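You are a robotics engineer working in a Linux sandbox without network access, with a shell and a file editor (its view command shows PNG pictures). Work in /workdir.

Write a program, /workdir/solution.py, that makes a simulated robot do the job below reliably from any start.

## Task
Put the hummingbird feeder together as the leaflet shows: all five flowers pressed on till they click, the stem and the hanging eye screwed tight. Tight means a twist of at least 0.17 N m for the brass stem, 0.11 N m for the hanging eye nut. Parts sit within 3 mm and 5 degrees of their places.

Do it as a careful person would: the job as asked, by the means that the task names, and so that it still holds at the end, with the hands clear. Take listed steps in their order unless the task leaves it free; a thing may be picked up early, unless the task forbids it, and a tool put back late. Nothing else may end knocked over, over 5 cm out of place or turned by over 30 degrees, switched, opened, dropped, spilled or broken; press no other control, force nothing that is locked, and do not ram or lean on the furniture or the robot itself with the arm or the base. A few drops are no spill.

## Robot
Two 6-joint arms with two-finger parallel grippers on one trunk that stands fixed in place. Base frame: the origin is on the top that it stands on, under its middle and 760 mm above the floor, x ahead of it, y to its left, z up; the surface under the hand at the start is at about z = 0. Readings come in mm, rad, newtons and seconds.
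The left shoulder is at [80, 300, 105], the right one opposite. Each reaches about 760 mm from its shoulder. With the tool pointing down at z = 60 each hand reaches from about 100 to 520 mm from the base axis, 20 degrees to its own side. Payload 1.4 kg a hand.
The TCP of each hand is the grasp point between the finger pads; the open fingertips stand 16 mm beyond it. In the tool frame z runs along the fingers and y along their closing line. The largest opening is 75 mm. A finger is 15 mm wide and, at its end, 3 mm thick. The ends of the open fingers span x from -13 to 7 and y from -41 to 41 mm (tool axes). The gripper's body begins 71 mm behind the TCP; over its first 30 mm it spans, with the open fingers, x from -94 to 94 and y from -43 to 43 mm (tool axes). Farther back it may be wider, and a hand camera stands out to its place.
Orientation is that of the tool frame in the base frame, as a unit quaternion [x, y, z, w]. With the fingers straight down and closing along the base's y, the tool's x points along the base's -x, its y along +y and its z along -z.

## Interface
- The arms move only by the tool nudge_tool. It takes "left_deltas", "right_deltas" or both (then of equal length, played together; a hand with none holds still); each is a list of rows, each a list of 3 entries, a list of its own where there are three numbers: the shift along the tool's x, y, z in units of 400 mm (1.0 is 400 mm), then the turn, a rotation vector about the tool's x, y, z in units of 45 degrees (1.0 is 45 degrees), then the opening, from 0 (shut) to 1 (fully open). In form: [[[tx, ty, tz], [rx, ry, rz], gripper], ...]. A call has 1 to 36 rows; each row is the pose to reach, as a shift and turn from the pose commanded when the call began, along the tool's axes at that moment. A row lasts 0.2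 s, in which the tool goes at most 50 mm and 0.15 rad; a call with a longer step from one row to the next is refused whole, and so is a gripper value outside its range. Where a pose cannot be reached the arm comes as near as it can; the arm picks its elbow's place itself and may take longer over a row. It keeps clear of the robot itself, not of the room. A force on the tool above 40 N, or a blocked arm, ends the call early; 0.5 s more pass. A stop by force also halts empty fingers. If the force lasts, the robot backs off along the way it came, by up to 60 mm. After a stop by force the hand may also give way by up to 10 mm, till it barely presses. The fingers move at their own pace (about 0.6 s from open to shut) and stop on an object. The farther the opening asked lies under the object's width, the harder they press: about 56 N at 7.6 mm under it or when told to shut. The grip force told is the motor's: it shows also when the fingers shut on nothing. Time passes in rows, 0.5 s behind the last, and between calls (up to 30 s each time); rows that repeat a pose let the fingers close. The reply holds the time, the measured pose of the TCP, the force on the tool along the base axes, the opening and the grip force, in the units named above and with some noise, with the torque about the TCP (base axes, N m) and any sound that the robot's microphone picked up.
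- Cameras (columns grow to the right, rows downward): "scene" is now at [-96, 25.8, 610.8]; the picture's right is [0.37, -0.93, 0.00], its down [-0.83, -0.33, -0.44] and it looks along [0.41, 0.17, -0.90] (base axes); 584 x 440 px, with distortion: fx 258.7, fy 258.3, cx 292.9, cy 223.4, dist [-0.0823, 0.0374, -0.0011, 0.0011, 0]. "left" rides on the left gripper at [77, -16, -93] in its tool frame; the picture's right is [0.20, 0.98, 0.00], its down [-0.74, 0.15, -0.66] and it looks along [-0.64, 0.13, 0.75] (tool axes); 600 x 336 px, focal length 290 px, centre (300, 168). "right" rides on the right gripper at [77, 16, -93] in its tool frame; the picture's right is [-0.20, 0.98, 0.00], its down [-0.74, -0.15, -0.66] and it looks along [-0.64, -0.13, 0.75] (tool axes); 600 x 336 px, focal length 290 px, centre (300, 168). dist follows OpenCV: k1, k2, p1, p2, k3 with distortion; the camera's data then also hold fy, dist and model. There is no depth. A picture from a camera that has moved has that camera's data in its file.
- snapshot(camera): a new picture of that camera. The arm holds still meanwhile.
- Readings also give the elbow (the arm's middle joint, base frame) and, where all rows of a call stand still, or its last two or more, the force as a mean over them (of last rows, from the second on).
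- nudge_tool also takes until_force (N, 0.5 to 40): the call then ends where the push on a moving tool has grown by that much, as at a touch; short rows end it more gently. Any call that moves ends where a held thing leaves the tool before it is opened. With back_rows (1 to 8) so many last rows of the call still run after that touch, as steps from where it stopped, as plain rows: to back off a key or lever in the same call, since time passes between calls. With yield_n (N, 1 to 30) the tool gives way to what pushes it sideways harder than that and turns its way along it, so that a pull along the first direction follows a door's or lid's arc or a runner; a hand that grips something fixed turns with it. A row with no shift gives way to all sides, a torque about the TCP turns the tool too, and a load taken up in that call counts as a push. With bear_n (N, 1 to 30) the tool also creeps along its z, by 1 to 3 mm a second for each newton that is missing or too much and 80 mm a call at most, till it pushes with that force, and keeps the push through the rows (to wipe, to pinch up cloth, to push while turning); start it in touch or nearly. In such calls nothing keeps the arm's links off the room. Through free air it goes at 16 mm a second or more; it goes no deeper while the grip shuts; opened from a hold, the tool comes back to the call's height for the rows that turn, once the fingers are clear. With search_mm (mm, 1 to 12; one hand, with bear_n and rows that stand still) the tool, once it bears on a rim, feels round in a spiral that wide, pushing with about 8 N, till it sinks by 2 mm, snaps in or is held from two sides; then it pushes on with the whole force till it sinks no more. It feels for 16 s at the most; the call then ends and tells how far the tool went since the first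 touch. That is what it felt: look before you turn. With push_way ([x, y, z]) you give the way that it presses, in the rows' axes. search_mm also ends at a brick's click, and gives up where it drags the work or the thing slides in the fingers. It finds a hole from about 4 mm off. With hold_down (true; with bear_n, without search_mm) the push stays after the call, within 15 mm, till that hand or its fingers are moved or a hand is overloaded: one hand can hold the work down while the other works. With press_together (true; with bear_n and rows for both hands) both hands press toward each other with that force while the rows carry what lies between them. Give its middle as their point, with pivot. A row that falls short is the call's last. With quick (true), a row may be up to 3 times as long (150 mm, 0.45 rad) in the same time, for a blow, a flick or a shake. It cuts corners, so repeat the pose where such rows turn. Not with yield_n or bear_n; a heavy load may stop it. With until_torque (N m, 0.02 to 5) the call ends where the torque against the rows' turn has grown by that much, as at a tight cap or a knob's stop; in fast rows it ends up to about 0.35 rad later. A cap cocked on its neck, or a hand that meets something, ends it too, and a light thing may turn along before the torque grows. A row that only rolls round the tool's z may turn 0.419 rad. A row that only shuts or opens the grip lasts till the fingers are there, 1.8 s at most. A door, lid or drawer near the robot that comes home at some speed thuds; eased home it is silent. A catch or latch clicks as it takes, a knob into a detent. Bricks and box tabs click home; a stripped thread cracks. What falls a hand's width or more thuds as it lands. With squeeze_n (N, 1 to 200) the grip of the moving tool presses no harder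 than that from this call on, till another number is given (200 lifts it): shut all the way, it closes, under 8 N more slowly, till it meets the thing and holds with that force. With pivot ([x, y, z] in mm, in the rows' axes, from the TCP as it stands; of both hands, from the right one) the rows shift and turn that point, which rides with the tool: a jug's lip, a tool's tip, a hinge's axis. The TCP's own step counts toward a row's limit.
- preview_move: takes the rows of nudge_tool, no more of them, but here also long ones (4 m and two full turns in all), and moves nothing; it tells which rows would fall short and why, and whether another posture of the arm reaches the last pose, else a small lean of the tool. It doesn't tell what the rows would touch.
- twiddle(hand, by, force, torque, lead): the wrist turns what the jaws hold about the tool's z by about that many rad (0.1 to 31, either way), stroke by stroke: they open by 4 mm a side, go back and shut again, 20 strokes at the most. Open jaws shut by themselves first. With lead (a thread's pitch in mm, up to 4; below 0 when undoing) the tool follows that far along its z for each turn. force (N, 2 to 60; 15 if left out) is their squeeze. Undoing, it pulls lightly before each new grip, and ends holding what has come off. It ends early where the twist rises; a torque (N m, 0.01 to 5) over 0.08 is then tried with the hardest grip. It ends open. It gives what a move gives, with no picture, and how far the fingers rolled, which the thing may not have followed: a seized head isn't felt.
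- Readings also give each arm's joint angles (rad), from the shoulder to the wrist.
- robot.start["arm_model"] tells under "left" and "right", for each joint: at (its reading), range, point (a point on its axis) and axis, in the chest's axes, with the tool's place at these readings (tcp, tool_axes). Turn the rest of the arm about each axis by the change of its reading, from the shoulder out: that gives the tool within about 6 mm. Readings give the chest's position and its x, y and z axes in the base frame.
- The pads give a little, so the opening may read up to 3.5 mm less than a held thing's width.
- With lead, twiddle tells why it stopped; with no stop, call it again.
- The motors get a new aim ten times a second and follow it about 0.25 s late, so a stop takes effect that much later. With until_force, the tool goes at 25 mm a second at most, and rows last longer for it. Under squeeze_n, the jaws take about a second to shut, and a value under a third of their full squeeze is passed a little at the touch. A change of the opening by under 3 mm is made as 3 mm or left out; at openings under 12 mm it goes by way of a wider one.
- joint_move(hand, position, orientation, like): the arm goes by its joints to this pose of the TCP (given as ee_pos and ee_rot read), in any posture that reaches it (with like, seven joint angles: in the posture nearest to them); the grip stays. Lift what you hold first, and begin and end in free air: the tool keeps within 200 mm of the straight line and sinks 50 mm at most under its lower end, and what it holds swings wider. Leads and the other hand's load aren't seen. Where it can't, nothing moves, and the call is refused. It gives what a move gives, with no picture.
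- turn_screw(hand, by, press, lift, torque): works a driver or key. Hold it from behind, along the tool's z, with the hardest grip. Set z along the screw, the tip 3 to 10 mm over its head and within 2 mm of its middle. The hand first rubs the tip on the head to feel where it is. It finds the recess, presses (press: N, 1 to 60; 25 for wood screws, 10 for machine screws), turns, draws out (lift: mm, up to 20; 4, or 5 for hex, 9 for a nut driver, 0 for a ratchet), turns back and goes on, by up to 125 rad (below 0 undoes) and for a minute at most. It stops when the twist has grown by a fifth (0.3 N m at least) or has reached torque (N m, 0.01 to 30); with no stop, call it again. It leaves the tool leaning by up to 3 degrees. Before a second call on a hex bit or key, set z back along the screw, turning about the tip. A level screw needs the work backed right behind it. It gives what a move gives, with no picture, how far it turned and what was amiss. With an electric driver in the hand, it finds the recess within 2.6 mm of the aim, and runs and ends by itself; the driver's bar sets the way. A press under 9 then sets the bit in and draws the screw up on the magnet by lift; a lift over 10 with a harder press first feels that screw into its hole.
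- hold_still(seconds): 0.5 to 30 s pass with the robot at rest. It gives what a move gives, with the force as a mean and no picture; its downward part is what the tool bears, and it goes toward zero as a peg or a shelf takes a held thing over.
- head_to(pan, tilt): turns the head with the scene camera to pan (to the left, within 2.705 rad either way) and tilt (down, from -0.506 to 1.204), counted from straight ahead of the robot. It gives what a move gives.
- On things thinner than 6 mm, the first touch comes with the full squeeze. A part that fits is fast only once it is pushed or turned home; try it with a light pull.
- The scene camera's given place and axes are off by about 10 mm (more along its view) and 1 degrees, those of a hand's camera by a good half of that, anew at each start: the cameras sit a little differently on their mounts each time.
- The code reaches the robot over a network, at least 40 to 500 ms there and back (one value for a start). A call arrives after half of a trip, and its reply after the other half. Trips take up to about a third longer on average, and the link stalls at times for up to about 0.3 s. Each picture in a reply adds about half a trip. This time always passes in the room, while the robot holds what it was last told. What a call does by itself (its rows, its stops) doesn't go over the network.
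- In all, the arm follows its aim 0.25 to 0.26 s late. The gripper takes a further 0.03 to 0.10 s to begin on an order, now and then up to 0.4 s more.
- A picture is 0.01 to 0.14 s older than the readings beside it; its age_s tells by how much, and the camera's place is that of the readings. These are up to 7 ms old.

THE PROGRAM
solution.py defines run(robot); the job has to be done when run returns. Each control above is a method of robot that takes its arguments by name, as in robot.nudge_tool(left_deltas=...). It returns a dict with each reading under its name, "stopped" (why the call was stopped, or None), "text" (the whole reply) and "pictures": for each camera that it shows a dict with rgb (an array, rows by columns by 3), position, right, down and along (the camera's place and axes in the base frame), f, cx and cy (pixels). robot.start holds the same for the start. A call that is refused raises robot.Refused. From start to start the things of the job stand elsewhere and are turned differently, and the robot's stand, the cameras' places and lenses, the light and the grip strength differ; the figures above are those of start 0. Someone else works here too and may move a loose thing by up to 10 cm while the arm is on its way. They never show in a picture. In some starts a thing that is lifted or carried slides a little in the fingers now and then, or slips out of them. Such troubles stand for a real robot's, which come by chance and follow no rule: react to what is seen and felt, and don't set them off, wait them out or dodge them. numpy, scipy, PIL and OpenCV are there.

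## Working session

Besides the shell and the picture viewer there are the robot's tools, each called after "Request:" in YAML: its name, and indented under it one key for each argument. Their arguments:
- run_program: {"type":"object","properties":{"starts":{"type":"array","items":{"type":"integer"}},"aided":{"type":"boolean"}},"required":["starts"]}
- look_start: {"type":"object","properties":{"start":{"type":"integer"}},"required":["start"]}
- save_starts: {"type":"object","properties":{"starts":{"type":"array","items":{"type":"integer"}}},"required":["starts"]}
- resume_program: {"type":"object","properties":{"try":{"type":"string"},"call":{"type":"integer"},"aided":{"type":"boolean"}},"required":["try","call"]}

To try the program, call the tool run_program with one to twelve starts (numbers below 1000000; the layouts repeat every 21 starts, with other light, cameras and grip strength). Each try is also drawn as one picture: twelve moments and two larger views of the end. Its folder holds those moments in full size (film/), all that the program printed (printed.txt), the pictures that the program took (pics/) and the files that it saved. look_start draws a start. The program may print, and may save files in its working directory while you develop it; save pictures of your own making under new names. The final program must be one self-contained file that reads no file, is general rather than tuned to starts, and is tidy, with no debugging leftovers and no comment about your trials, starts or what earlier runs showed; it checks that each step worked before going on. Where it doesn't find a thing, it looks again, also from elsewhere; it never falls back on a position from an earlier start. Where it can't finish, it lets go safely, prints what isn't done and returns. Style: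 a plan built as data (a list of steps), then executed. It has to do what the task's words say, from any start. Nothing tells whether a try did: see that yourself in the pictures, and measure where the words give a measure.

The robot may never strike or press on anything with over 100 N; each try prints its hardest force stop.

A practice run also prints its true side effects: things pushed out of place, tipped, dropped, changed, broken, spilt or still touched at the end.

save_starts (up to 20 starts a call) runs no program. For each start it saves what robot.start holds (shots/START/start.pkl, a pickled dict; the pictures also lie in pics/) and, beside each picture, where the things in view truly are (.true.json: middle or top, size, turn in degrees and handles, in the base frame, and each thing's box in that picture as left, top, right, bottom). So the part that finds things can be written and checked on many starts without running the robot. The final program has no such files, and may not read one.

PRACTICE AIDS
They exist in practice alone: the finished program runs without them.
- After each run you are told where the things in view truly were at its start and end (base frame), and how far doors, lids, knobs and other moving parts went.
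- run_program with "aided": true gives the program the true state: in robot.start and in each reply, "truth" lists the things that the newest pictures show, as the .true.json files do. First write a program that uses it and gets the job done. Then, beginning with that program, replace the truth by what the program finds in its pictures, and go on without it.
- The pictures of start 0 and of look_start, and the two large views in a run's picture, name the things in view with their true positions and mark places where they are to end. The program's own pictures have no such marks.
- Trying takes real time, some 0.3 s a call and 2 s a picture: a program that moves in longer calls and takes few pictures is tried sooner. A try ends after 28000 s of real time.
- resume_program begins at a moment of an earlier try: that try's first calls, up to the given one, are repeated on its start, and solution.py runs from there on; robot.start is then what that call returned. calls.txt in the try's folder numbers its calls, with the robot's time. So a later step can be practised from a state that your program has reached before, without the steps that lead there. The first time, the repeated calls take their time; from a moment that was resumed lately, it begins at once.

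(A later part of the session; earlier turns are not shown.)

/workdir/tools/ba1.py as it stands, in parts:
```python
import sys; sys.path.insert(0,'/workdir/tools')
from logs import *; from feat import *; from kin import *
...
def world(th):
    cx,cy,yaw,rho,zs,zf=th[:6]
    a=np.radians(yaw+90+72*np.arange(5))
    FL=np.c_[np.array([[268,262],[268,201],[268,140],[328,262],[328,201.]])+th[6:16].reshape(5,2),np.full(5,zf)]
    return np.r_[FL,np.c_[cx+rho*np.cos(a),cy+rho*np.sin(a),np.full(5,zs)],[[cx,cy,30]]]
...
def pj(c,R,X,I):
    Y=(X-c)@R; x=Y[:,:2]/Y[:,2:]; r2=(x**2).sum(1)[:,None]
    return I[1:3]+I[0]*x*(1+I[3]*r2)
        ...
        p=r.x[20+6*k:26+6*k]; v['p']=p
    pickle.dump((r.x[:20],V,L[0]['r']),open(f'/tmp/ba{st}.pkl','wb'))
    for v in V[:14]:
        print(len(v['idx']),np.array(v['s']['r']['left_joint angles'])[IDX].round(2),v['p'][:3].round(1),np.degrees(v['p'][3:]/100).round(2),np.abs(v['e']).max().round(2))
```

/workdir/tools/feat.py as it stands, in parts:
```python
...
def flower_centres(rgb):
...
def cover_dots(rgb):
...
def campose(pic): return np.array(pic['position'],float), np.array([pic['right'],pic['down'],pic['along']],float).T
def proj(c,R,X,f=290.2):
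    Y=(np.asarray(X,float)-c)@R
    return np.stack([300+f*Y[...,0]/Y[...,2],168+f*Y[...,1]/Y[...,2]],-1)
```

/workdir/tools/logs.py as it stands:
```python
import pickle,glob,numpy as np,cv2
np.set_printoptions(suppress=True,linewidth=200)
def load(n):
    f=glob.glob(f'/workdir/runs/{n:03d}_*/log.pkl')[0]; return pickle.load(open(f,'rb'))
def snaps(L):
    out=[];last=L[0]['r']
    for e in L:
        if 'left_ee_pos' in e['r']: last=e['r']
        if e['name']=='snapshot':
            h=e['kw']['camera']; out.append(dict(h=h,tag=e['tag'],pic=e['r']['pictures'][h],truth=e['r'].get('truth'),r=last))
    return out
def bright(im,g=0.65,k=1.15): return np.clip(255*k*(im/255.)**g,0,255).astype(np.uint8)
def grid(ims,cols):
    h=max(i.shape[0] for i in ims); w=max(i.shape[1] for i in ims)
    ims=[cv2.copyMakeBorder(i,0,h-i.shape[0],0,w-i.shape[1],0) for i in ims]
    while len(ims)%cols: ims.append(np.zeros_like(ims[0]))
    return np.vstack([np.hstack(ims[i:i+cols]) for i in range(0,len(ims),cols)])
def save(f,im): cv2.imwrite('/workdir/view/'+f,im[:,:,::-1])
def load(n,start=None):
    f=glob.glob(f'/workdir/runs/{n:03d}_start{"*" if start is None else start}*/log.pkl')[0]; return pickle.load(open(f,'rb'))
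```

```bash
cd /workdir; cat > tools/ba2.py <<'E'
import sys; sys.path.insert(0,'/workdir/tools')
from ba1 import *
def rays(uv): 
    d=np.c_[(uv[:,0]-299.5)/290,(uv[:,1]-167.5)/290,np.ones(len(uv))]; return d/np.linalg.norm(d,axis=1)[:,None]
def collect2(S,th):
    V=[]
    for s in S:
        if s['h']!='left': continue
        c,R=campose(s['pic']); X=world(th); D=[flower_centres(s['pic']['rgb']),cover_dots(s['pic']['rgb'])]
        P=proj(c,R,X); cand=[(j,D[j>=5][k,:2]) for j in range(11) for k in range(len(D[j>=5])) if np.linalg.norm(D[j>=5][k,:2]-P[j])<55]
        best=None; U=(X-c)@R; U/=np.linalg.norm(U,axis=1)[:,None]
        for a in range(len(cand)):
            for b in range(a):
                if cand[a][0]==cand[b][0]: continue
                Q,_=Rot.align_vectors(rays(np.array([cand[a][1],cand[b][1]])),U[[cand[a][0],cand[b][0]]])
                if Q.magnitude()>0.2: continue
                W=Q.apply(U); PP=np.c_[299.5+290*W[:,0]/W[:,2],167.5+290*W[:,1]/W[:,2]]
                m=[(j,u,np.linalg.norm(u-PP[j])) for j,u in cand if np.linalg.norm(u-PP[j])<9]
                sc=sum(1-e/18 for j,u,e in m)
                if best is None or sc>best[0]: best=(sc,m)
        if best and len(best[1])>=5: V.append(dict(s=s,c=c,R=R,idx=np.array([j for j,u,e in best[1]]),uv=np.array([u for j,u,e in best[1]])))
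    return V
if __name__=='__main__':
  for run,st,th in ((7,7,[321,417,-97]),(7,12,[309,429,-101])):
    th=np.r_[th,51,20.5,18.5,np.zeros(10)]
    L=load(run,st); S=snaps(L)
    if st==7: S+=snaps(load(5))+snaps(load(6))
    V=collect2(S,th); n=len(V)
    def res(x):
        t=x[:16]; I=x[16:20]; X=world(t); out=[(t[:2]-th[:2])/0.3*0.2,t[6:16]/0.3*0.2]
        for k,v in enumerate(V):
            p=x[20+6*k:26+6*k]
            out.append((pj(v['c']+p[:3],Rot.from_rotvec(p[3:]/100).as_matrix()@v['R'],X[v['idx']],I)-v['uv']).ravel())
        return np.concatenate(out)
    x0=np.r_[th,290.2,300,168,0,np.zeros(6*n)]
    r=least_squares(res,x0,loss='soft_l1',f_scale=0.3,x_scale='jac',max_nfev=40)
    e=r.fun[12:]; print(st,n,'rms med',np.median(np.abs(e)),np.percentile(np.abs(e),90)); print(r.x[:20].round(3))
    o=12
    for k,v in enumerate(V):
        m=2*len(v['idx']); v['e']=r.fun[o:o+m].reshape(-1,2); o+=m
        p=r.x[20+6*k:26+6*k]; v['p']=p
    V=[v for v in V if np.abs(v['e']).max()<0.7]
    pickle.dump((r.x[:20],V,L[0]['r']),open(f'/tmp/ba{st}.pkl','wb'))
    print(len(V))
    for v in V[:10]:
        print(len(v['idx']),np.array(v['s']['r']['left_joint angles'])[IDX].round(2),v['p'][:3].round(1),np.degrees(v['p'][3:]/100).round(2),np.abs(v['e']).max().round(2))
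E
time python3 tools/ba2.py
cat > tools/ba3.py <<'E'
import sys; sys.path.insert(0,'/workdir/tools')
from ba1 import *
for st in (7,12):
    x,V,start=pickle.load(open(f'/tmp/ba{st}.pkl','rb')); K=Kin(start,'left'); X=world(x[:16]); I=x[16:20].copy(); I[3]=0
    for v in V:
        r=v['s']['r']; v['q']=np.array(r['left_joint angles'])[IDX]; v['tp']=np.array(r['left_ee_pos']); v['tR']=Rot.from_quat(r['left_ee_rot']).as_matrix()
        pp,RR,P,A=K.fk(v['q'],True); v['P']=P; v['A']=A
        v['lev']=np.cross(A,pp-P)[:,2]/300
        v['f']=np.r_[r['left_ft_force'],np.array(r['left_moment'])*1000]
        J=np.vstack([np.cross(A,pp-P).T,A.T]); v['tau']=J.T@v['f']/1000
    def model(v,p,mode):
        dq=p[:6]/100
        if 'sag' in mode: dq=dq+p[12:18]/100*v['lev']
        if 'gain' in mode: dq=dq+p[18:24]/100*(v['q']-K.at)
        if 'tau' in mode: dq=dq+p[30:36]/100*np.tanh(v['tau']/np.array([.3,.5,.5,.1,.1,.05]))
        c=v['c'].copy(); R=v['R']
        c=c+R@p[6:9]; R=R@Rot.from_rotvec(p[9:12]/100).as_matrix()
        for i in range(5,-1,-1):
            Q=Rot.from_rotvec(v['A'][i]*dq[i]).as_matrix(); c=v['P'][i]+Q@(c-v['P'][i]); R=Q@R
        if 'base' in mode:
            Q=Rot.from_rotvec(p[27:30]/100).as_matrix(); b=np.array([60,300,0]); c=b+Q@(c-b)+p[24:27]; R=Q@R
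        return c,R
    for mode in ('','base','sag','sag base','sag gain base','sag base tau'):
        def res(p): return np.concatenate([(pj(*model(v,p,mode),X[v['idx']],I)-v['uv']).ravel() for v in V]+[p*0.02])
        r=least_squares(res,np.zeros(36),x_scale='jac',max_nfev=15)
        print(st,repr(mode),'rms px',np.sqrt(np.mean(r.fun[:-36]**2)).round(2),'dq',np.degrees(r.x[:6]/100).round(2),'cam',r.x[6:9].round(1),np.degrees(r.x[9:12]/100).round(2))
        if mode: print('      sag',np.degrees(r.x[12:18]/100).round(2),'gain%',r.x[18:24].round(2),'base',r.x[24:27].round(1),np.degrees(r.x[27:30]/100).round(2),'tau',np.degrees(r.x[30:36]/100).round(2))
E
python3 tools/ba3.py
```

```text
7 40 rms med 0.06711925531966756 0.20596012159228394
[317.434 417.647 -94.683  51.182  20.567  19.591   1.105  -1.217   3.291  -1.619   5.484  -2.245   1.334   0.64    3.598   0.328 291.569 299.391 168.686   0.001]
38
5 [ 0.43 -0.08  1.8   1.41  1.7   1.57] [ 2.8 -0.4  2.6] [-0.1  -0.04 -1.03] 0.28
7 [-0.13 -0.08  1.8   1.44  1.61 -1.2 ] [ 1.7 -1.2  0.6] [ 0.47 -0.14 -1.21] 0.22
7 [-0.02 -0.06  1.82  1.44  1.63 -0.81] [1.6 0.1 0.4] [ 0.42 -0.19 -1.  ] 0.11
6 [ 0.05 -0.22  1.89  1.45  1.56 -1.31] [ 2.1 -4.1  2. ] [ 0.89 -0.7  -1.17] 0.1
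8 [-0.06 -0.48  2.14  1.31  1.5  -0.46] [ 1.  -1.4 -0.2] [ 1.01 -0.44 -1.1 ] 0.25
7 [-0.25 -0.65  2.22  1.32  1.37 -0.7 ] [ 1.3 -2.2  0.5] [ 1.34 -0.34 -0.96] 0.3
7 [-0.02 -0.19  1.87  1.45  1.53 -1.31] [ 1.3 -2.5  1.2] [ 0.73 -0.62 -0.86] 0.12
9 [-0.18 -0.26  1.99  1.4   1.48 -1.51] [ 1.6 -3.9  1.5] [ 0.99 -0.39 -1.24] 0.52
10 [-0.01 -0.06  1.9   1.34  1.59 -0.75] [1.3 0.1 0.2] [ 0.47 -0.28 -1.02] 0.17
5 [ 0.13 -0.58  2.08  1.43  1.7   0.58] [-0.7 -0.3  1.8] [ 0.4  -0.04 -0.73] 0.31
12 17 rms med 0.1330372181219488 0.41401691068081875
[290.333 426.242 -95.806  48.095  20.567  19.532  -1.436   0.015   4.608   0.004  11.01   -0.883  -3.6     5.993   2.802   6.366 285.26  298.439 167.87    0.009]
11
5 [-0.13 -0.08  1.79  1.44  1.61 -1.2 ] [-0.6  0.5 -0.5] [ 0.21 -0.08 -2.08] 0.48
5 [-0.02 -0.06  1.82  1.43  1.62 -0.81] [1.3 2.4 2. ] [ 0.31 -0.41 -1.93] 0.33
5 [ 0.04 -0.22  1.89  1.46  1.56 -1.31] [ 2.  -2.2  1. ] [ 0.1  -1.03 -2.05] 0.31
6 [-0.02 -0.19  1.87  1.45  1.53 -1.31] [-0.3 -0.8  3.8] [ 0.64 -0.83 -1.58] 0.45
7 [-0.18 -0.25  2.    1.39  1.47 -1.51] [-3.  -4.   4.7] [ 1.35 -0.89 -2.19] 0.62
6 [-0.   -0.06  1.9   1.34  1.59 -0.75] [0.6 2.  2.9] [ 0.7  -0.8  -1.91] 0.31
7 [ 0.26 -0.    1.82  1.38  1.58 -0.21] [6.8 2.9 5.3] [ 0.41 -1.38 -1.71] 0.29
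7 [ 0.27  0.01  1.83  1.37  1.58 -0.19] [7.1 1.8 4.9] [ 0.31 -1.5  -1.97] 0.3
5 [-0.14 -0.36  1.97  1.39  1.4  -0.92] [1.3 1.8 5.4] [ 1.88 -1.32 -1.93] 0.32
5 [-0.07 -0.21  1.89  1.43  1.54 -1.12] [0.9 0.5 2.9] [ 0.64 -0.75 -2.22] 0.21
7 '' rms px 2.75 dq [-0.09  0.03  0.51 -0.68  0.39 16.12] cam [36.1  7.8  4.4] [ -0.16 -11.88  13.38]
7 'base' rms px 0.69 dq [-0.93  0.2   0.5  -0.73  0.93  2.56] cam [12.2  2.5  1.1] [ 0.25 -3.66  4.03]
      sag [ 0. -0.  0.  0. -0. -0.] gain% [-0. -0.  0. -0.  0. -0.] base [  0.8 -13.    0.9] [-0.33 -0.44  0.91] tau [0. 0. 0. 0. 0. 0.]
7 'sag' rms px 2.68 dq [ 0.08 -0.89  3.1  -1.44  0.57  4.79] cam [12.5  6.6 -2. ] [ 0.08 -4.35  4.62]
      sag [-0.   -0.92  1.98 -1.76 -0.09 54.84] gain% [0. 0. 0. 0. 0. 0.] base [0. 0. 0.] [0. 0. 0.] tau [0. 0. 0. 0. 0. 0.]
7 'sag base' rms px 0.63 dq [-0.9  -0.95  1.17 -0.49  0.96  0.47] cam [ 7.8 -0.4  2.5] [ 0.36 -2.24  2.41]
      sag [-0.   -0.91  0.85 -2.   -1.25 29.09] gain% [ 0. -0.  0. -0. -0.  0.] base [  1.1 -12.9   3. ] [-0.3  -0.24  0.9 ] tau [0. 0. 0. 0. 0. 0.]
7 'sag gain base' rms px 0.61 dq [-0.92  0.4  -1.18  1.74  0.97 -0.67] cam [ 5.2 -1.1  2.9] [-0.08 -1.53  1.49]
      sag [-0.    0.55  0.52 -0.03  1.26 18.02] gain% [ 0.44  1.61 -0.   -2.69 -2.36  0.27] base [  2.3 -13.1  -6.2] [-0.3  -0.07  0.92] tau [0. 0. 0. 0. 0. 0.]
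7 'sag base tau' rms px 0.53 dq [-0.87 -0.22  0.55 -0.54  1.   -5.11] cam [-3.9 -0.3  1.3] [ 0.34  1.37 -1.86]
      sag [ 0.   -0.56  0.38 -1.08 -0.78 19.2 ] gain% [ 0. -0.  0. -0.  0.  0.] base [  0.1 -13.    1.6] [-0.33 -0.48  0.88] tau [ 0.17  0.1  -0.05  0.02 -0.01 -0.01]
12 '' rms px 1.88 dq [-5.15 -1.42  4.14 -4.05 -1.17 -4.98] cam [-18.1  25.5  -4.7] [1.59 0.56 2.82]
12 'base' rms px 0.87 dq [-2.53 -0.64  2.4  -3.55  2.47 -4.38] cam [ 1.7 15.6 -1.7] [ 0.7  -1.38  2.12]
      sag [ 0. -0. -0. -0.  0.  0.] gain% [ 0.  0. -0.  0. -0. -0.] base [ -9.7 -27.6   3.6] [-2.02  0.14  2.53] tau [0. 0. 0. 0. 0. 0.]
12 'sag' rms px 1.79 dq [-5.44 -7.49  0.68 -4.69 -2.24 -5.7 ] cam [-17.7  25.9  -7. ] [1.83 1.26 3.08]
      sag [ 0.   -9.32 -5.56  1.28  0.14 12.06] gain% [0. 0. 0. 0. 0. 0.] base [0. 0. 0.] [0. 0. 0.] tau [0. 0. 0. 0. 0. 0.]
12 'sag base' rms px 0.76 dq [-2.3  -7.7  -0.05 -1.52  3.15 -1.94] cam [  8.4  19.6 -13. ] [-1.06 -3.01  3.37]
      sag [-0.   -6.77 -1.4   4.61  4.39 12.09] gain% [-0.  0. -0. -0. -0. -0.] base [ -9.6 -30.8 -16.7] [-1.93  2.85  2.31] tau [0. 0. 0. 0. 0. 0.]
12 'sag gain base' rms px 0.69 dq [-2.59 -6.06 -1.69 -3.27  2.05 -4.59] cam [  3.6  12.9 -11.6] [-0.44 -1.03  2.17]
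      sag [ 0.   -8.74 -4.64  3.07  2.5   6.39] gain% [ 0.35  7.74  5.83 10.86 -1.37  0.27] base [ -1.8 -31.4  -0.8] [-1.58  1.96  2.59] tau [0. 0. 0. 0. 0. 0.]
12 'sag base tau' rms px 0.37 dq [-1.8  -5.58  0.8  -2.78  3.27 -2.53] cam [ 3.2 11.1 -0.6] [ 0.36 -1.95  2.34]
      sag [-0.   -6.83 -1.48  1.39 -2.23  5.7 ] gain% [ 0.  0.  0. -0.  0.  0.] base [ -6.9 -25.1   3.3] [-2.49  0.53  1.8 ] tau [ 0.21 -0.06 -0.04  0.02  0.06 -0.01]/workdir/tools/ba2.py:15: UserWarning: Optimal rotation is not uniquely or poorly defined for the given sets of vectors.
  Q,_=Rot.align_vectors(rays(np.array([cand[a][1],cand[b][1]])),U[[cand[a][0],cand[b][0]]])

real	0m14.066s
user	0m18.875s
sys	0m0.344s
```

```bash
cd /workdir; cat > /tmp/a.py <<'E'
import sys; sys.path.insert(0,'/workdir/tools')
from ba1 import *
S=snaps(load(7,12)); X=world(np.r_[309,429,-101,51,20.5,18.5,np.zeros(10)])
ims=[]
for i in (0,2,5,7,8,10):
    s=S[i]; im=(s['pic']['rgb']).copy(); c,R=campose(s['pic'])
    for u in flower_centres(s['pic']['rgb']): cv2.circle(im,(int(u[0]),int(u[1])),7,(0,0,255),1)
    for u in cover_dots(s['pic']['rgb']): cv2.circle(im,(int(u[0]),int(u[1])),7,(0,255,255),1)
    for u in proj(c,R,X): cv2.drawMarker(im,(int(u[0]),int(u[1])),(0,255,0),0,7)
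    ims.append(im[::-1,::-1])
save('a.png',grid(ims,3))
import pickle
ims=[]
for s in range(21):
    d=pickle.load(open(f'shots/{s}/start.pkl','rb')); ims.append(cv2.resize(d['pictures']['left']['rgb'][::-1,::-1],None,fx=0.5,fy=0.5,interpolation=cv2.INTER_AREA))
save('b.png',grid(ims,6))
E
python3 /tmp/a.py
```

```text
(no output)
```

View /workdir/view/a.png

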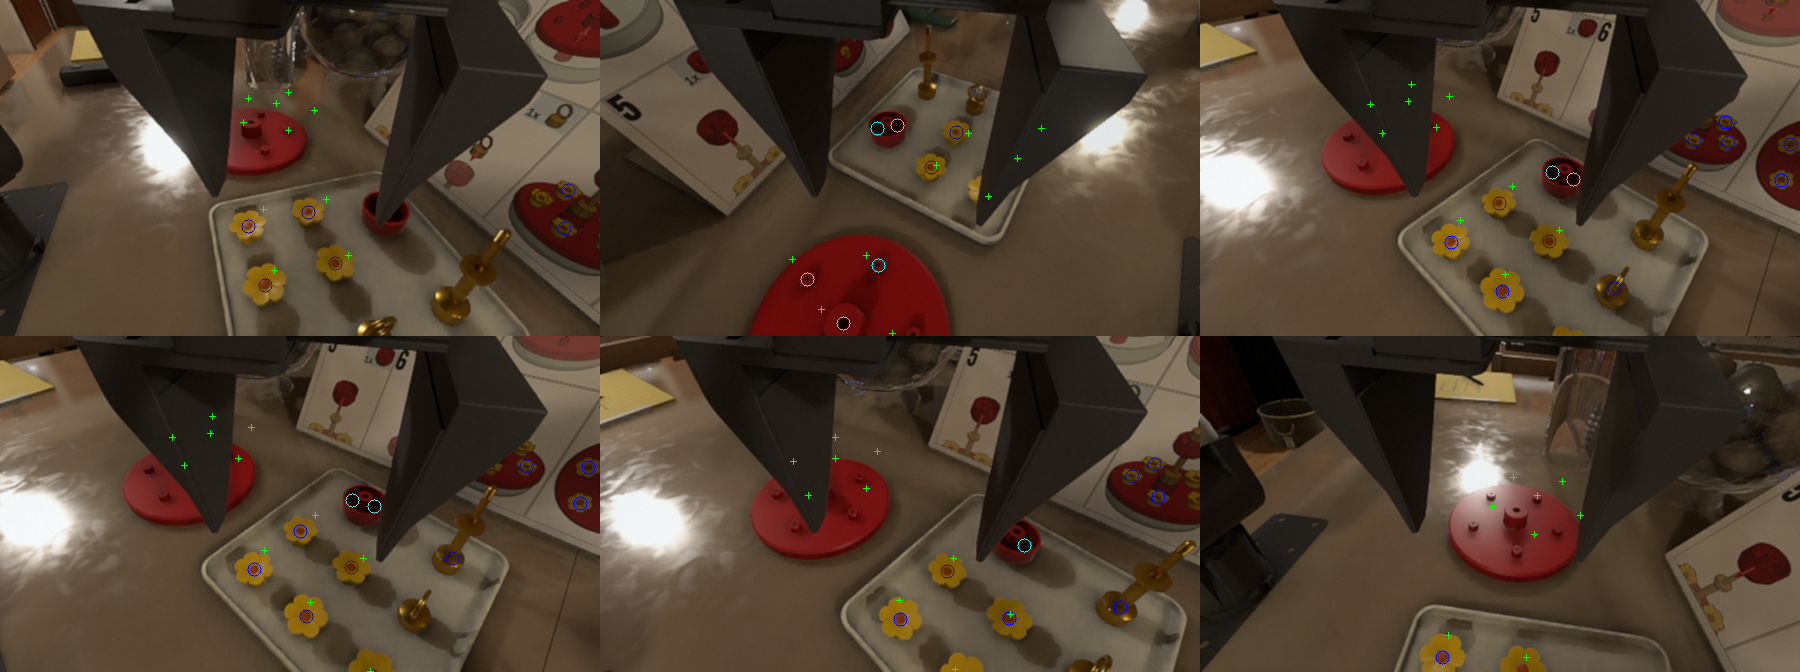

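View /workdir/view/b.png

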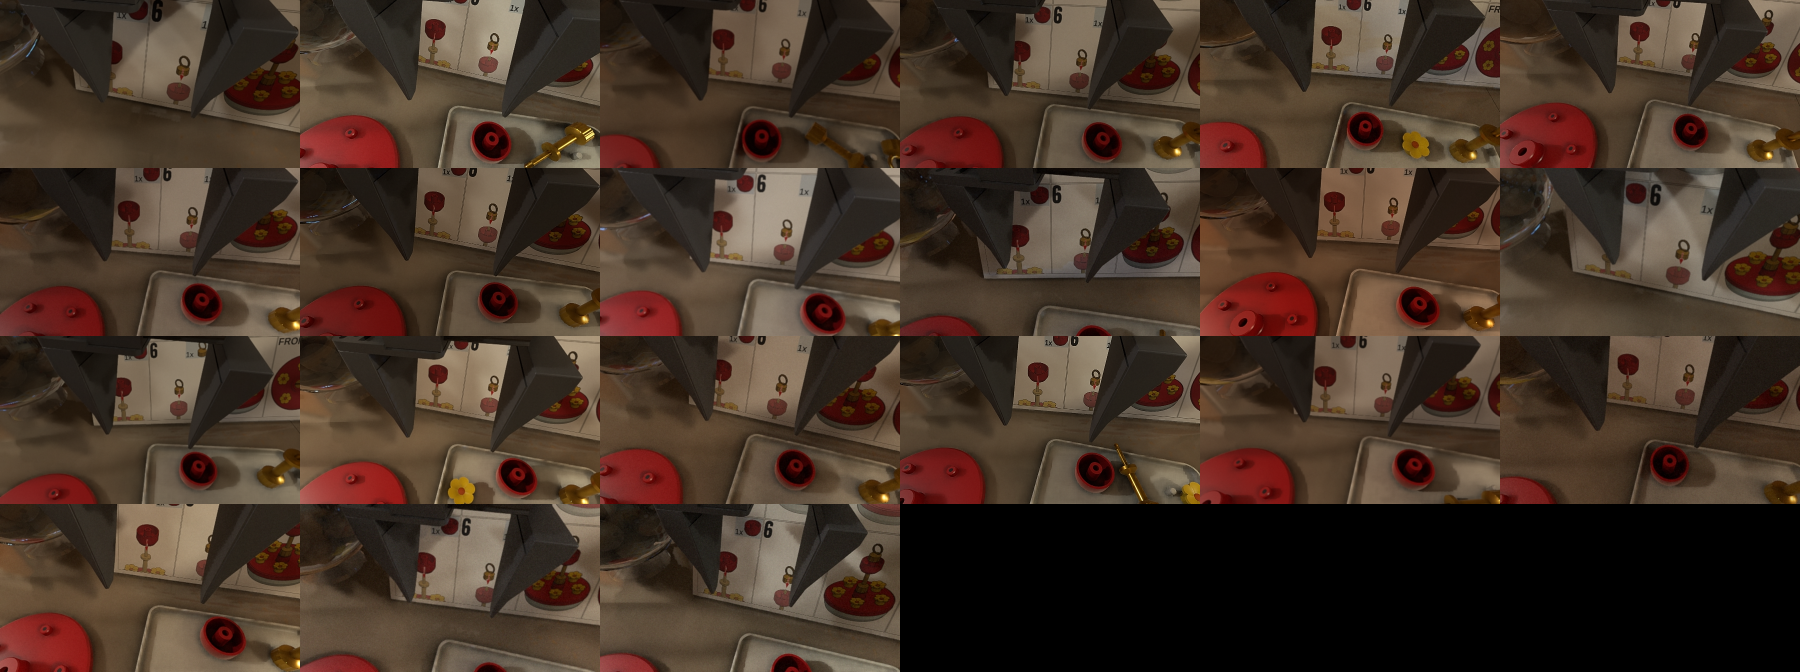

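```bash
cd /workdir; cat > tools/ba4.py <<'E'
import sys,warnings; sys.path.insert(0,'/workdir/tools'); warnings.simplefilter('ignore')
from ba2 import *
import ba2, feat
def dots2(rgb):
    f=rgb.astype(np.float32); R,G,B=f[...,0]+1,f[...,1],f[...,2]
    g=cv2.GaussianBlur(f,(0,0),1.0); red=(g[...,1]/(g[...,0]+1)<0.6)&(g[...,0]>25)&(np.abs(g[...,1]-g[...,2])<0.15*g[...,0])
    red=ndi.binary_erosion(ndi.binary_fill_holes(red),iterations=2)
    c=R-(G+B)/2; a=cv2.GaussianBlur(c,(0,0),1.2); b=cv2.GaussianBlur(c,(0,0),3.0)
    r=(b-a)/(b+8); pk=(r==ndi.maximum_filter(r,7))&(r>0.13)&red; out=[]
    for y,x in zip(*np.nonzero(pk)):
        if min(x,y,599-x,335-y)<6: continue
        w=np.clip(r[y-5:y+6,x-5:x+6]-0.4*r[y,x],0,None); lab,_=ndi.label(w>0); w=w*(lab==lab[5,5]); yy,xx=np.mgrid[y-5:y+6,x-5:x+6]
        out.append(((xx*w).sum()/w.sum(),(yy*w).sum()/w.sum(),r[y,x]))
    return np.array(out).reshape(-1,3)
ba2.cover_dots=dots2
def lm(f,x,it=25,c=None):
    lam=1e-3
    def cost(r): return (r**2).sum() if c is None else (c*c*np.log1p((r/c)**2)).sum()
    r=f(x)
    for _ in range(it):
        J=np.stack([(f(x+1e-4*e)-r)/1e-4 for e in np.eye(len(x))],1); w=np.ones(len(r)) if c is None else 1/(1+(r/c)**2)
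        H=J.T@(J*w[:,None]); g=J.T@(w*r)
        for k in range(8):
            xn=x-np.linalg.solve(H+lam*np.diag(np.diag(H))*1e-3+1e-12*np.eye(len(x)),g); rn=f(xn)
            if cost(rn)<cost(r): break
            lam*=10
        else: break
        done=cost(r)-cost(rn)<1e-5*cost(r); x,r=xn,rn; lam/=10
        if done: break
    return x,r,H
if __name__=='__main__':
  for run,st,th in ((7,7,[321,417,-97]),(7,12,[309,429,-101])):
    th=np.r_[th,51,20.5,18.5,np.zeros(10)]
    L=load(run,st); S=snaps(L)
    if st==7: S+=snaps(load(5))+snaps(load(6))
    V=collect2(S,th); K=Kin(L[0]['r'],'left')
    O={k:[] for k in 'c R P A q lev tau idx uv n'.split()}
    for n,v in enumerate(V):
        r=v['s']['r']; q=np.array(r['left_joint angles'])[IDX]; pp,RR,P,A=K.fk(q,True)
        J=np.vstack([np.cross(A,pp-P).T,A.T]); tau=J.T@np.r_[r['left_ft_force'],np.array(r['left_moment'])*1000]/1000
        com=[None,(P[1]+P[2])/2,(P[2]+P[3])/2,P[4],P[5],P[5]+RR[:,2]*50]; mass=[0,1.2,1.0,.4,.4,.7]
        lev=np.array([sum(mass[j]*9.8e-3*-np.cross(A[i],com[j]-P[i])[2] for j in range(max(i,1),6)) for i in range(6)])
        for j,u in zip(v['idx'],v['uv']):
            for k,val in zip('c R P A q lev tau idx uv n'.split(),(v['c'],v['R'],P,A,q,lev,tau,j,u,n)): O[k].append(val)
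    O={k:np.array(v) for k,v in O.items()}; pickle.dump((O,th,K),open(f'/tmp/O{st}.pkl','wb')); print(len(V),len(O['n']))
E
python3 tools/ba4.py
cat > tools/ba5.py <<'E'
import sys; sys.path.insert(0,'/workdir/tools')
from ba4 import *
def rot(v,A,a): return v*np.cos(a)[:,None]+np.cross(A,v)*np.sin(a)[:,None]+A*((A*v).sum(1)*(1-np.cos(a)))[:,None]
PAR=dict(dq=(6,3.),cam=(3,8.),camr=(3,1.),base=(3,20.),baser=(3,1.),sag=(6,0.5),gain=(6,2.),tau=(6,0.5),f=(1,3.),cov=(3,0.4),dim=(3,1.),fl=(10,0.3))
for st in (7,12):
    O,th,K=pickle.load(open(f'/tmp/O{st}.pkl','rb'))
    for mode in ('dq','dq base','dq base sag','dq base tau','dq base sag tau','dq base sag tau baser','dq base sag tau gain'):
        names=mode.split()+['cam','camr','f','cov','dim','fl']; sig=np.concatenate([np.full(PAR[n][0],PAR[n][1]) for n in names])
        def unpack(x):
            p={n:np.zeros(PAR[n][0]) for n in PAR}; o=0
            for n in names: p[n]=x[o:o+PAR[n][0]]; o+=PAR[n][0]
            return p
        def res(x):
            p=unpack(x); X=world(th+np.r_[p['cov'],p['dim'],p['fl']])[O['idx']]
            b=np.array([60,300,0]); X=(X-b-p['base'])@Rot.from_rotvec(np.radians(p['baser'])).as_matrix()+b
            dq=np.radians(p['dq']+p['sag']*O['lev']+p['tau']*np.tanh(O['tau']/np.array([.3,.5,.5,.1,.1,.05])))+p['gain']/100*(O['q']-K.at)
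            for i in range(6): X=O['P'][:,i]+rot(X-O['P'][:,i],O['A'][:,i],-dq[:,i])
            Y=np.einsum('ni,nij->nj',X-O['c'],O['R']); Y=(Y-p['cam'])@Rot.from_rotvec(np.radians(p['camr'])).as_matrix()
            return np.r_[(np.array([299.5,167.5])+(290.2+p['f'])*Y[:,:2]/Y[:,2:]-O['uv']).ravel(),x/sig*0.5]
        x,r,H=lm(res,np.zeros(len(sig)),c=5); x,r,H=lm(res,x,c=1); p=unpack(x); e=np.abs(r[:-len(sig)])
        print(st,mode,'| med %.2f p90 %.2f'%(np.median(e),np.percentile(e,90)))
        if 'sag tau' in mode or mode=='dq base': print('    ',{n:p[n].round(2).tolist() for n in names if n!='fl'})
E
python3 tools/ba5.py
```

```text
67 608
41 278
7 dq | med 0.51 p90 5.75
7 dq base | med 0.52 p90 5.77
     {'dq': [0.03, -0.24, 0.63, -0.77, 0.9, -1.59], 'base': [0.04, -3.96, 1.82], 'cam': [3.35, 0.35, 3.08], 'camr': [0.33, -0.92, 0.9], 'f': [-2.58], 'cov': [0.15, 1.33, 0.45], 'dim': [0.43, -0.1, -0.06]}
7 dq base sag | med 0.47 p90 5.78
7 dq base tau | med 0.44 p90 5.83
7 dq base sag tau | med 0.43 p90 5.89
     {'dq': [0.16, -0.84, 1.1, -0.83, 0.94, -2.19], 'base': [0.66, -4.21, 1.78], 'sag': [0.0, 0.08, -0.06, 0.34, 0.38, -0.0], 'tau': [0.14, 0.04, -0.02, 0.01, 0.02, -0.01], 'cam': [2.11, 0.52, 4.48], 'camr': [0.47, -0.51, 0.37], 'f': [-2.2], 'cov': [0.13, -0.03, 0.38], 'dim': [0.05, 0.03, 0.09]}
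7 dq base sag tau baser | med 0.42 p90 5.83
     {'dq': [0.15, -0.15, 0.75, -0.93, 0.93, -2.26], 'base': [0.88, -4.24, 2.77], 'sag': [0.0, 0.08, -0.0, 0.49, 1.04, -0.0], 'tau': [0.15, 0.03, -0.02, 0.0, 0.01, -0.03], 'baser': [-0.08, -0.87, -0.02], 'cam': [1.93, -0.68, 6.15], 'camr': [0.55, -0.46, 0.31], 'f': [-1.78], 'cov': [0.05, -0.12, 0.48], 'dim': [0.02, 0.05, 0.29]}
7 dq base sag tau gain | med 0.43 p90 5.92
     {'dq': [0.17, 0.06, 0.54, -0.51, 0.94, -2.19], 'base': [0.28, -4.18, 1.65], 'sag': [0.0, -0.02, -0.03, 0.29, 0.15, -0.0], 'tau': [0.13, 0.05, -0.03, 0.01, 0.02, -0.01], 'gain': [-0.09, 1.26, 0.09, -0.41, -0.66, -0.03], 'cam': [2.17, -0.42, 5.18], 'camr': [0.45, -0.52, 0.36], 'f': [-1.99], 'cov': [0.16, 0.09, 0.36], 'dim': [0.08, 0.04, 0.11]}
12 dq | med 0.40 p90 3.54
12 dq base | med 0.36 p90 3.57
     {'dq': [1.08, -0.43, 0.57, -2.6, 3.14, -5.51], 'base': [-8.87, -5.03, 3.0], 'cam': [0.8, 4.23, -6.37], 'camr': [-0.78, -0.83, 0.15], 'f': [-0.86], 'cov': [-0.0, -0.17, -0.14], 'dim': [0.18, -0.17, 0.31]}
12 dq base sag | med 0.37 p90 3.55
12 dq base tau | med 0.26 p90 3.15
12 dq base sag tau | med 0.25 p90 3.14
     {'dq': [1.14, -0.21, -0.82, -2.48, 3.19, -5.72], 'base': [-9.45, -4.99, 1.24], 'sag': [0.0, 0.04, 0.22, -0.12, 0.16, -0.0], 'tau': [0.15, 0.1, -0.06, 0.05, 0.02, -0.01], 'cam': [-0.11, 5.3, -6.95], 'camr': [-0.79, -0.58, -0.02], 'f': [-0.81], 'cov': [0.01, -0.54, -0.28], 'dim': [0.01, -0.08, 0.24]}
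12 dq base sag tau baser | med 0.26 p90 3.15
     {'dq': [1.02, -0.08, -0.9, -2.49, 3.18, -5.74], 'base': [-9.44, -5.02, 1.24], 'sag': [0.0, 0.04, 0.22, -0.11, 0.24, -0.0], 'tau': [0.15, 0.09, -0.06, 0.05, 0.02, -0.01], 'baser': [0.08, -0.12, -0.11], 'cam': [-0.07, 5.16, -6.63], 'camr': [-0.77, -0.58, -0.05], 'f': [-0.88], 'cov': [-0.02, -0.55, -0.27], 'dim': [0.02, -0.08, 0.01]}
12 dq base sag tau gain | med 0.24 p90 3.25
     {'dq': [1.16, 0.9, -2.12, -2.15, 3.18, -5.73], 'base': [-10.63, -4.89, 2.09], 'sag': [0.0, -0.05, 0.32, -0.21, 0.13, -0.0], 'tau': [0.14, 0.09, -0.06, 0.05, 0.03, -0.0], 'gain': [-0.28, 1.49, 0.55, 0.14, -0.62, -0.08], 'cam': [-0.06, 3.74, -5.51], 'camr': [-0.8, -0.57, -0.04], 'f': [-0.86], 'cov': [0.05, -0.18, -0.28], 'dim': [0.12, -0.11, 0.28]}
```

```bash
cd /workdir; cat > /tmp/a.py <<'E'
import sys; sys.path.insert(0,'/workdir/tools')
from logs import *; from kin import *
for run,st in((5,7),(7,7),(7,12)):
    L=load(run,st); K=Kin(L[0]['r'],'left'); D=[];T=[];E=[];Q=[];V=[]; qp=None
    for e in L[1:]:
        r=e['r']
        if e['name']!='nudge_tool' or 'left_deltas' not in e['kw']: continue
        q=np.array(r['left_joint angles'])[IDX]; p,R,P,A=K.fk(q,True)
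        pm=np.array(r['left_ee_pos']); Rm=Rot.from_quat(r['left_ee_rot']).as_matrix()
        E.append(np.r_[pm-p,np.degrees(Rot.from_matrix(Rm@R.T).as_rotvec())])
        qc,_,_=K.ik(*e['cmd']['left'],q); J=np.vstack([np.cross(A,p-P).T/1000,A.T])
        tau=-J.T@np.r_[r['left_ft_force'],r['left_moment']]
        D.append(qc-q);T.append(tau);Q.append(q); V.append(np.zeros(6) if qp is None else q-qp); qp=q
    D,T,E,Q,V=map(np.array,(D,T,E,Q,V))
    print(run,st,'fk err mean',E.mean(0).round(2),'sd',E.std(0).round(2))
    for j in range(6):
        a=np.polyfit(D[:,j],T[:,j],1); big=np.abs(V[:,j])>0.004
        up=big&(V[:,j]>0); dn=big&(V[:,j]<0)
        print('  j',j,'kp %.1f off(mrad) %.1f resid %.3f'%(a[0],-a[1]/a[0]*1000,(T[:,j]-np.polyval(a,D[:,j])).std()),' lag up %.1f+-%.1f dn %.1f+-%.1f mrad; tau up %.2f dn %.2f'%(1e3*D[up,j].mean(),1e3*D[up,j].std(),1e3*D[dn,j].mean(),1e3*D[dn,j].std(),T[up,j].mean(),T[dn,j].mean()))
    if run==5:
        for k in range(1,34): print((1e3*D[k]).round(1),(1e3*V[k]).round(0),T[k].round(2))
E
python3 /tmp/a.py 2>/dev/null
```

```text
5 7 fk err mean [ 0.01 -0.02 -0.02 -0.02  0.01  0.01] sd [0.21 0.23 0.25 0.04 0.07 0.06]
  j 0 kp 37.5 off(mrad) -1.2 resid 0.143  lag up 3.4+-2.6 dn -5.2+-2.8 mrad; tau up 0.19 dn -0.24
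  j 1 kp -25.7 off(mrad) -1.2 resid 0.279  lag up 6.9+-2.5 dn -9.2+-2.8 mrad; tau up -0.29 dn 0.16
  j 2 kp 103.7 off(mrad) -1.0 resid 0.442  lag up 7.0+-2.2 dn -12.1+-3.5 mrad; tau up 0.94 dn -1.18
  j 3 kp -48.1 off(mrad) -3.1 resid 0.578  lag up 8.3+-2.2 dn -5.0+-2.3 mrad; tau up -0.51 dn 0.30
  j 4 kp -20.8 off(mrad) 3.2 resid 0.176  lag up 9.3+-1.7 dn -2.5+-2.9 mrad; tau up -0.16 dn 0.05
  j 5 kp 11.1 off(mrad) -1.3 resid 0.052  lag up 7.1+-2.5 dn -7.3+-4.8 mrad; tau up 0.12 dn -0.07
[ 2.1 -7.   4.6  0.1  1.9  7.2] [3. 0. 0. 0. 0. 4.] [ 0.11  0.04  0.37  0.29 -0.1   0.08]
[ 1.9 -1.4 -1.4  0.4  1.9  5. ] [0. 0. 0. 0. 0. 2.] [ 0.5  -0.1  -0.67 -0.52 -0.39  0.2 ]
[ 1.8  4.3 -7.4  0.7  1.9  4.8] [0. 0. 0. 0. 0. 0.] [ 0.22 -0.2  -0.85 -0.52 -0.15  0.1 ]
[  1.6   9.  -13.5   1.2   1.9   4.6] [0. 1. 0. 0. 0. 0.] [ 0.12 -0.28 -1.18 -0.78 -0.07  0.1 ]
[  1.4   8.7 -15.5   1.5   1.8   4.5] [ 0.  6. -4.  0.  0.  0.] [ 0.08 -0.42 -1.5  -0.94 -0.03  0.08]
[ 1.2  4.4 -7.8  0.   1.9  4.3] [  0.  10. -14.   2.   0.   0.] [-0.13 -0.44 -1.44 -0.82  0.07  0.03]
[ 3.1  6.1 -8.9  0.5  1.9  4.1] [-2.  4. -5.  0.  0.  0.] [-0.15 -0.76 -2.23 -1.2   0.12  0.04]
[  0.9   8.8 -13.2   1.1   1.9   3.9] [ 2.  3. -2.  0.  0.  0.] [ 0.08 -0.25 -1.33 -0.95 -0.04  0.02]
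[ 1.   5.1 -6.9  0.5  1.9  3.1] [ 0. -2.  0.  0.  0.  1.] [ 0.3  -0.34 -0.53 -0.1  -0.24  0.1 ]
[ 1.2 -0.6 -0.8  0.   1.9  4.3] [ 0.  0.  0.  0.  0. -1.] [ 0.25 -0.13 -0.13 -0.01 -0.17  0.1 ]
[ 1.4 -6.3  3.4 -0.4  1.9  3.5] [0. 0. 2. 0. 0. 1.] [ 0.48  0.24  0.46  0.19 -0.29  0.12]
[  1.6 -11.    7.5  -0.8   1.9   4.6] [ 0. -1.  2.  0.  0. -1.] [ 0.3  -0.02  1.23  1.19 -0.15  0.01]
[  1.7 -12.7  10.6   0.8   1.9   3.8] [ 0. -4.  3. -2.  0.  1.] [ 0.22  0.1   0.92  0.78 -0.13  0.07]
[ 1.9 -9.4  7.6  0.4  1.9  5. ] [ 0. -9.  9.  0.  0. -1.] [ 0.1   0.26  1.16  0.78 -0.02  0.02]
[ 2.1 -8.   8.6  0.1  1.9  5.2] [ 0. -7.  5.  0.  0.  0.] [-0.02  0.12  1.45  1.18  0.09 -0.01]
[ 2.3 -8.7  7.6 -2.2  1.8  5.4] [ 0. -5.  7.  2.  0.  0.] [ 0.22  0.04  1.29  1.2  -0.13  0.06]
[  2.5 -11.4   9.5  -0.4   1.9   5.6] [ 0. -3.  4. -2.  0.  0.] [ 0.22  0.27  1.77  1.24 -0.14  0.01]
[  0.7 -10.1   5.5  -0.7   1.8   4.7] [ 2. -7. 10.  0.  0.  1.] [ 0.12  0.22  1.72  1.19 -0.07  0.08]
[  2.9 -11.8  11.3  -0.9   1.9   5.9] [-2. -4.  0.  0.  0. -1.] [ 0.23  0.28  1.36  0.94 -0.16  0.09]
[  3.1 -12.4   8.1  -3.    1.9   6.1] [ 0. -5.  9.  2.  0.  0.] [ 0.    0.14  1.59  1.36  0.05 -0.01]
[  3.3 -13.1   8.9  -3.1   1.9   6.3] [ 0. -5.  5.  0.  0.  0.] [0.05 0.08 0.81 0.69 0.01 0.03]
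[ 3.5 -9.8  7.7 -1.2  1.9  6.5] [ 0. -9.  7. -2.  0.  0.] [ 0.14 -0.11  0.99  1.02 -0.08  0.04]
[ 1.6 -8.5  4.4 -1.3  1.8  5.7] [ 2. -7.  9.  0.  0.  1.] [ 0.15 -0.04  0.32  0.32 -0.11  0.11]
[  3.9 -10.2  10.1  -1.3   1.9   6.9] [-2. -4.  0.  0.  0. -1.] [ 0.11  0.38  1.29  0.74 -0.07  0.09]
[ 1.6 -4.5  4.4 -1.3  1.9  5.7] [2. 0. 0. 0. 0. 1.] [ 0.17  0.06  0.76  0.59 -0.17  0.13]
[ 1.4 -0.8 -1.3 -1.2  1.9  5.5] [0. 2. 0. 0. 0. 0.] [ 0.1  -0.06  0.41  0.38 -0.05  0.09]
[ 1.3  4.9 -7.1 -1.1  1.9  5.3] [0. 0. 0. 0. 0. 0.] [ 0.13 -0.39 -0.99 -0.41 -0.09  0.06]
[  3.1  10.6 -12.9  -1.    1.9   5.1] [-2.  0.  0.  0.  0.  0.] [ 0.02 -0.26 -1.13 -0.73 -0.01  0.06]
[  0.9   9.2 -14.6  -0.9   1.8   4.9] [ 2.  7. -4.  0.  0.  0.] [ 0.25 -0.5  -1.39 -0.74 -0.2   0.13]
[  0.7   7.9 -12.5  -0.7   1.8   4.8] [ 0.  7. -8.  0.  0.  0.] [-0.09 -0.44 -1.4  -0.82  0.11  0.  ]
[  2.5  11.6 -12.5  -0.4   1.9   4.6] [-2.  2. -6.  0.  0.  0.] [ 0.09 -0.27 -1.14 -0.69 -0.1   0.1 ]
[  0.3   8.2 -15.3  -0.2   1.8   4.4] [ 2.  9. -3.  0.  0.  0.] [-0.01 -0.6  -2.07 -1.24 -0.02  0.09]
[  0.    8.1 -12.2  -0.2   1.9   0.1] [-5.  0. -3.  0.  0. -1.] [-0.2  -0.43 -1.42 -0.82  0.19 -0.09]
7 7 fk err mean [ 0.05 -0.03  0.01 -0.01  0.    0.01] sd [0.22 0.2  0.23 0.05 0.07 0.06]
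  j 0 kp 27.5 off(mrad) -1.8 resid 0.168  lag up 3.5+-4.7 dn -6.2+-3.8 mrad; tau up 0.18 dn -0.16
  j 1 kp -6.6 off(mrad) 2.5 resid 0.264  lag up 5.7+-7.0 dn -2.8+-5.6 mrad; tau up -0.06 dn 0.07
  j 2 kp 66.0 off(mrad) -4.6 resid 0.524  lag up 4.4+-5.9 dn -11.3+-8.6 mrad; tau up 0.65 dn -0.51
  j 3 kp -9.1 off(mrad) 15.6 resid 0.490  lag up 9.7+-3.3 dn 0.3+-7.1 mrad; tau up 0.02 dn 0.15
  j 4 kp -10.7 off(mrad) -1.8 resid 0.200  lag up 3.6+-3.5 dn -7.8+-1.8 mrad; tau up -0.11 dn 0.09
  j 5 kp 7.7 off(mrad) 1.1 resid 0.087  lag up 6.4+-3.3 dn -7.8+-4.2 mrad; tau up 0.05 dn -0.08
7 12 fk err mean [ 0.02 -0.04 -0.04  0.01 -0.01 -0.01] sd [0.2  0.17 0.21 0.05 0.07 0.06]
  j 0 kp 34.3 off(mrad) 0.8 resid 0.211  lag up 6.3+-3.7 dn -2.6+-4.3 mrad; tau up 0.25 dn -0.19
  j 1 kp -10.0 off(mrad) -1.7 resid 0.287  lag up 4.2+-6.6 dn -5.8+-5.5 mrad; tau up -0.07 dn 0.09
  j 2 kp 75.8 off(mrad) 0.3 resid 0.520  lag up 7.4+-6.0 dn -6.5+-8.5 mrad; tau up 0.61 dn -0.67
  j 3 kp -8.0 off(mrad) 5.3 resid 0.511  lag up 5.6+-3.3 dn -2.6+-7.4 mrad; tau up -0.05 dn 0.08
  j 4 kp -16.0 off(mrad) -0.2 resid 0.237  lag up 6.4+-3.4 dn -4.5+-2.0 mrad; tau up -0.19 dn 0.11
  j 5 kp 8.2 off(mrad) 0.1 resid 0.098  lag up 9.8+-3.1 dn -7.7+-3.5 mrad; tau up 0.09 dn -0.08
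```

```bash
cd /workdir; cat > /tmp/a.py <<'E'
import sys; sys.path.insert(0,'/workdir/tools')
from logs import *
S=snaps(load(6))
ims=[]
for i,x0,x1 in ((0,90,250),(0,370,530),(5,220,380),(6,100,260),(6,360,520),(9,230,390)):
    im=bright(S[i]['pic']['rgb'][::-1,::-1],0.5,1.3)[0:230,x0:x1]
    im=cv2.resize(im,None,fx=3.5,fy=3.5,interpolation=cv2.INTER_CUBIC); ims.append(im)
save('a.png',grid(ims,3))
E
python3 /tmp/a.py
```

```text
(no output)
```

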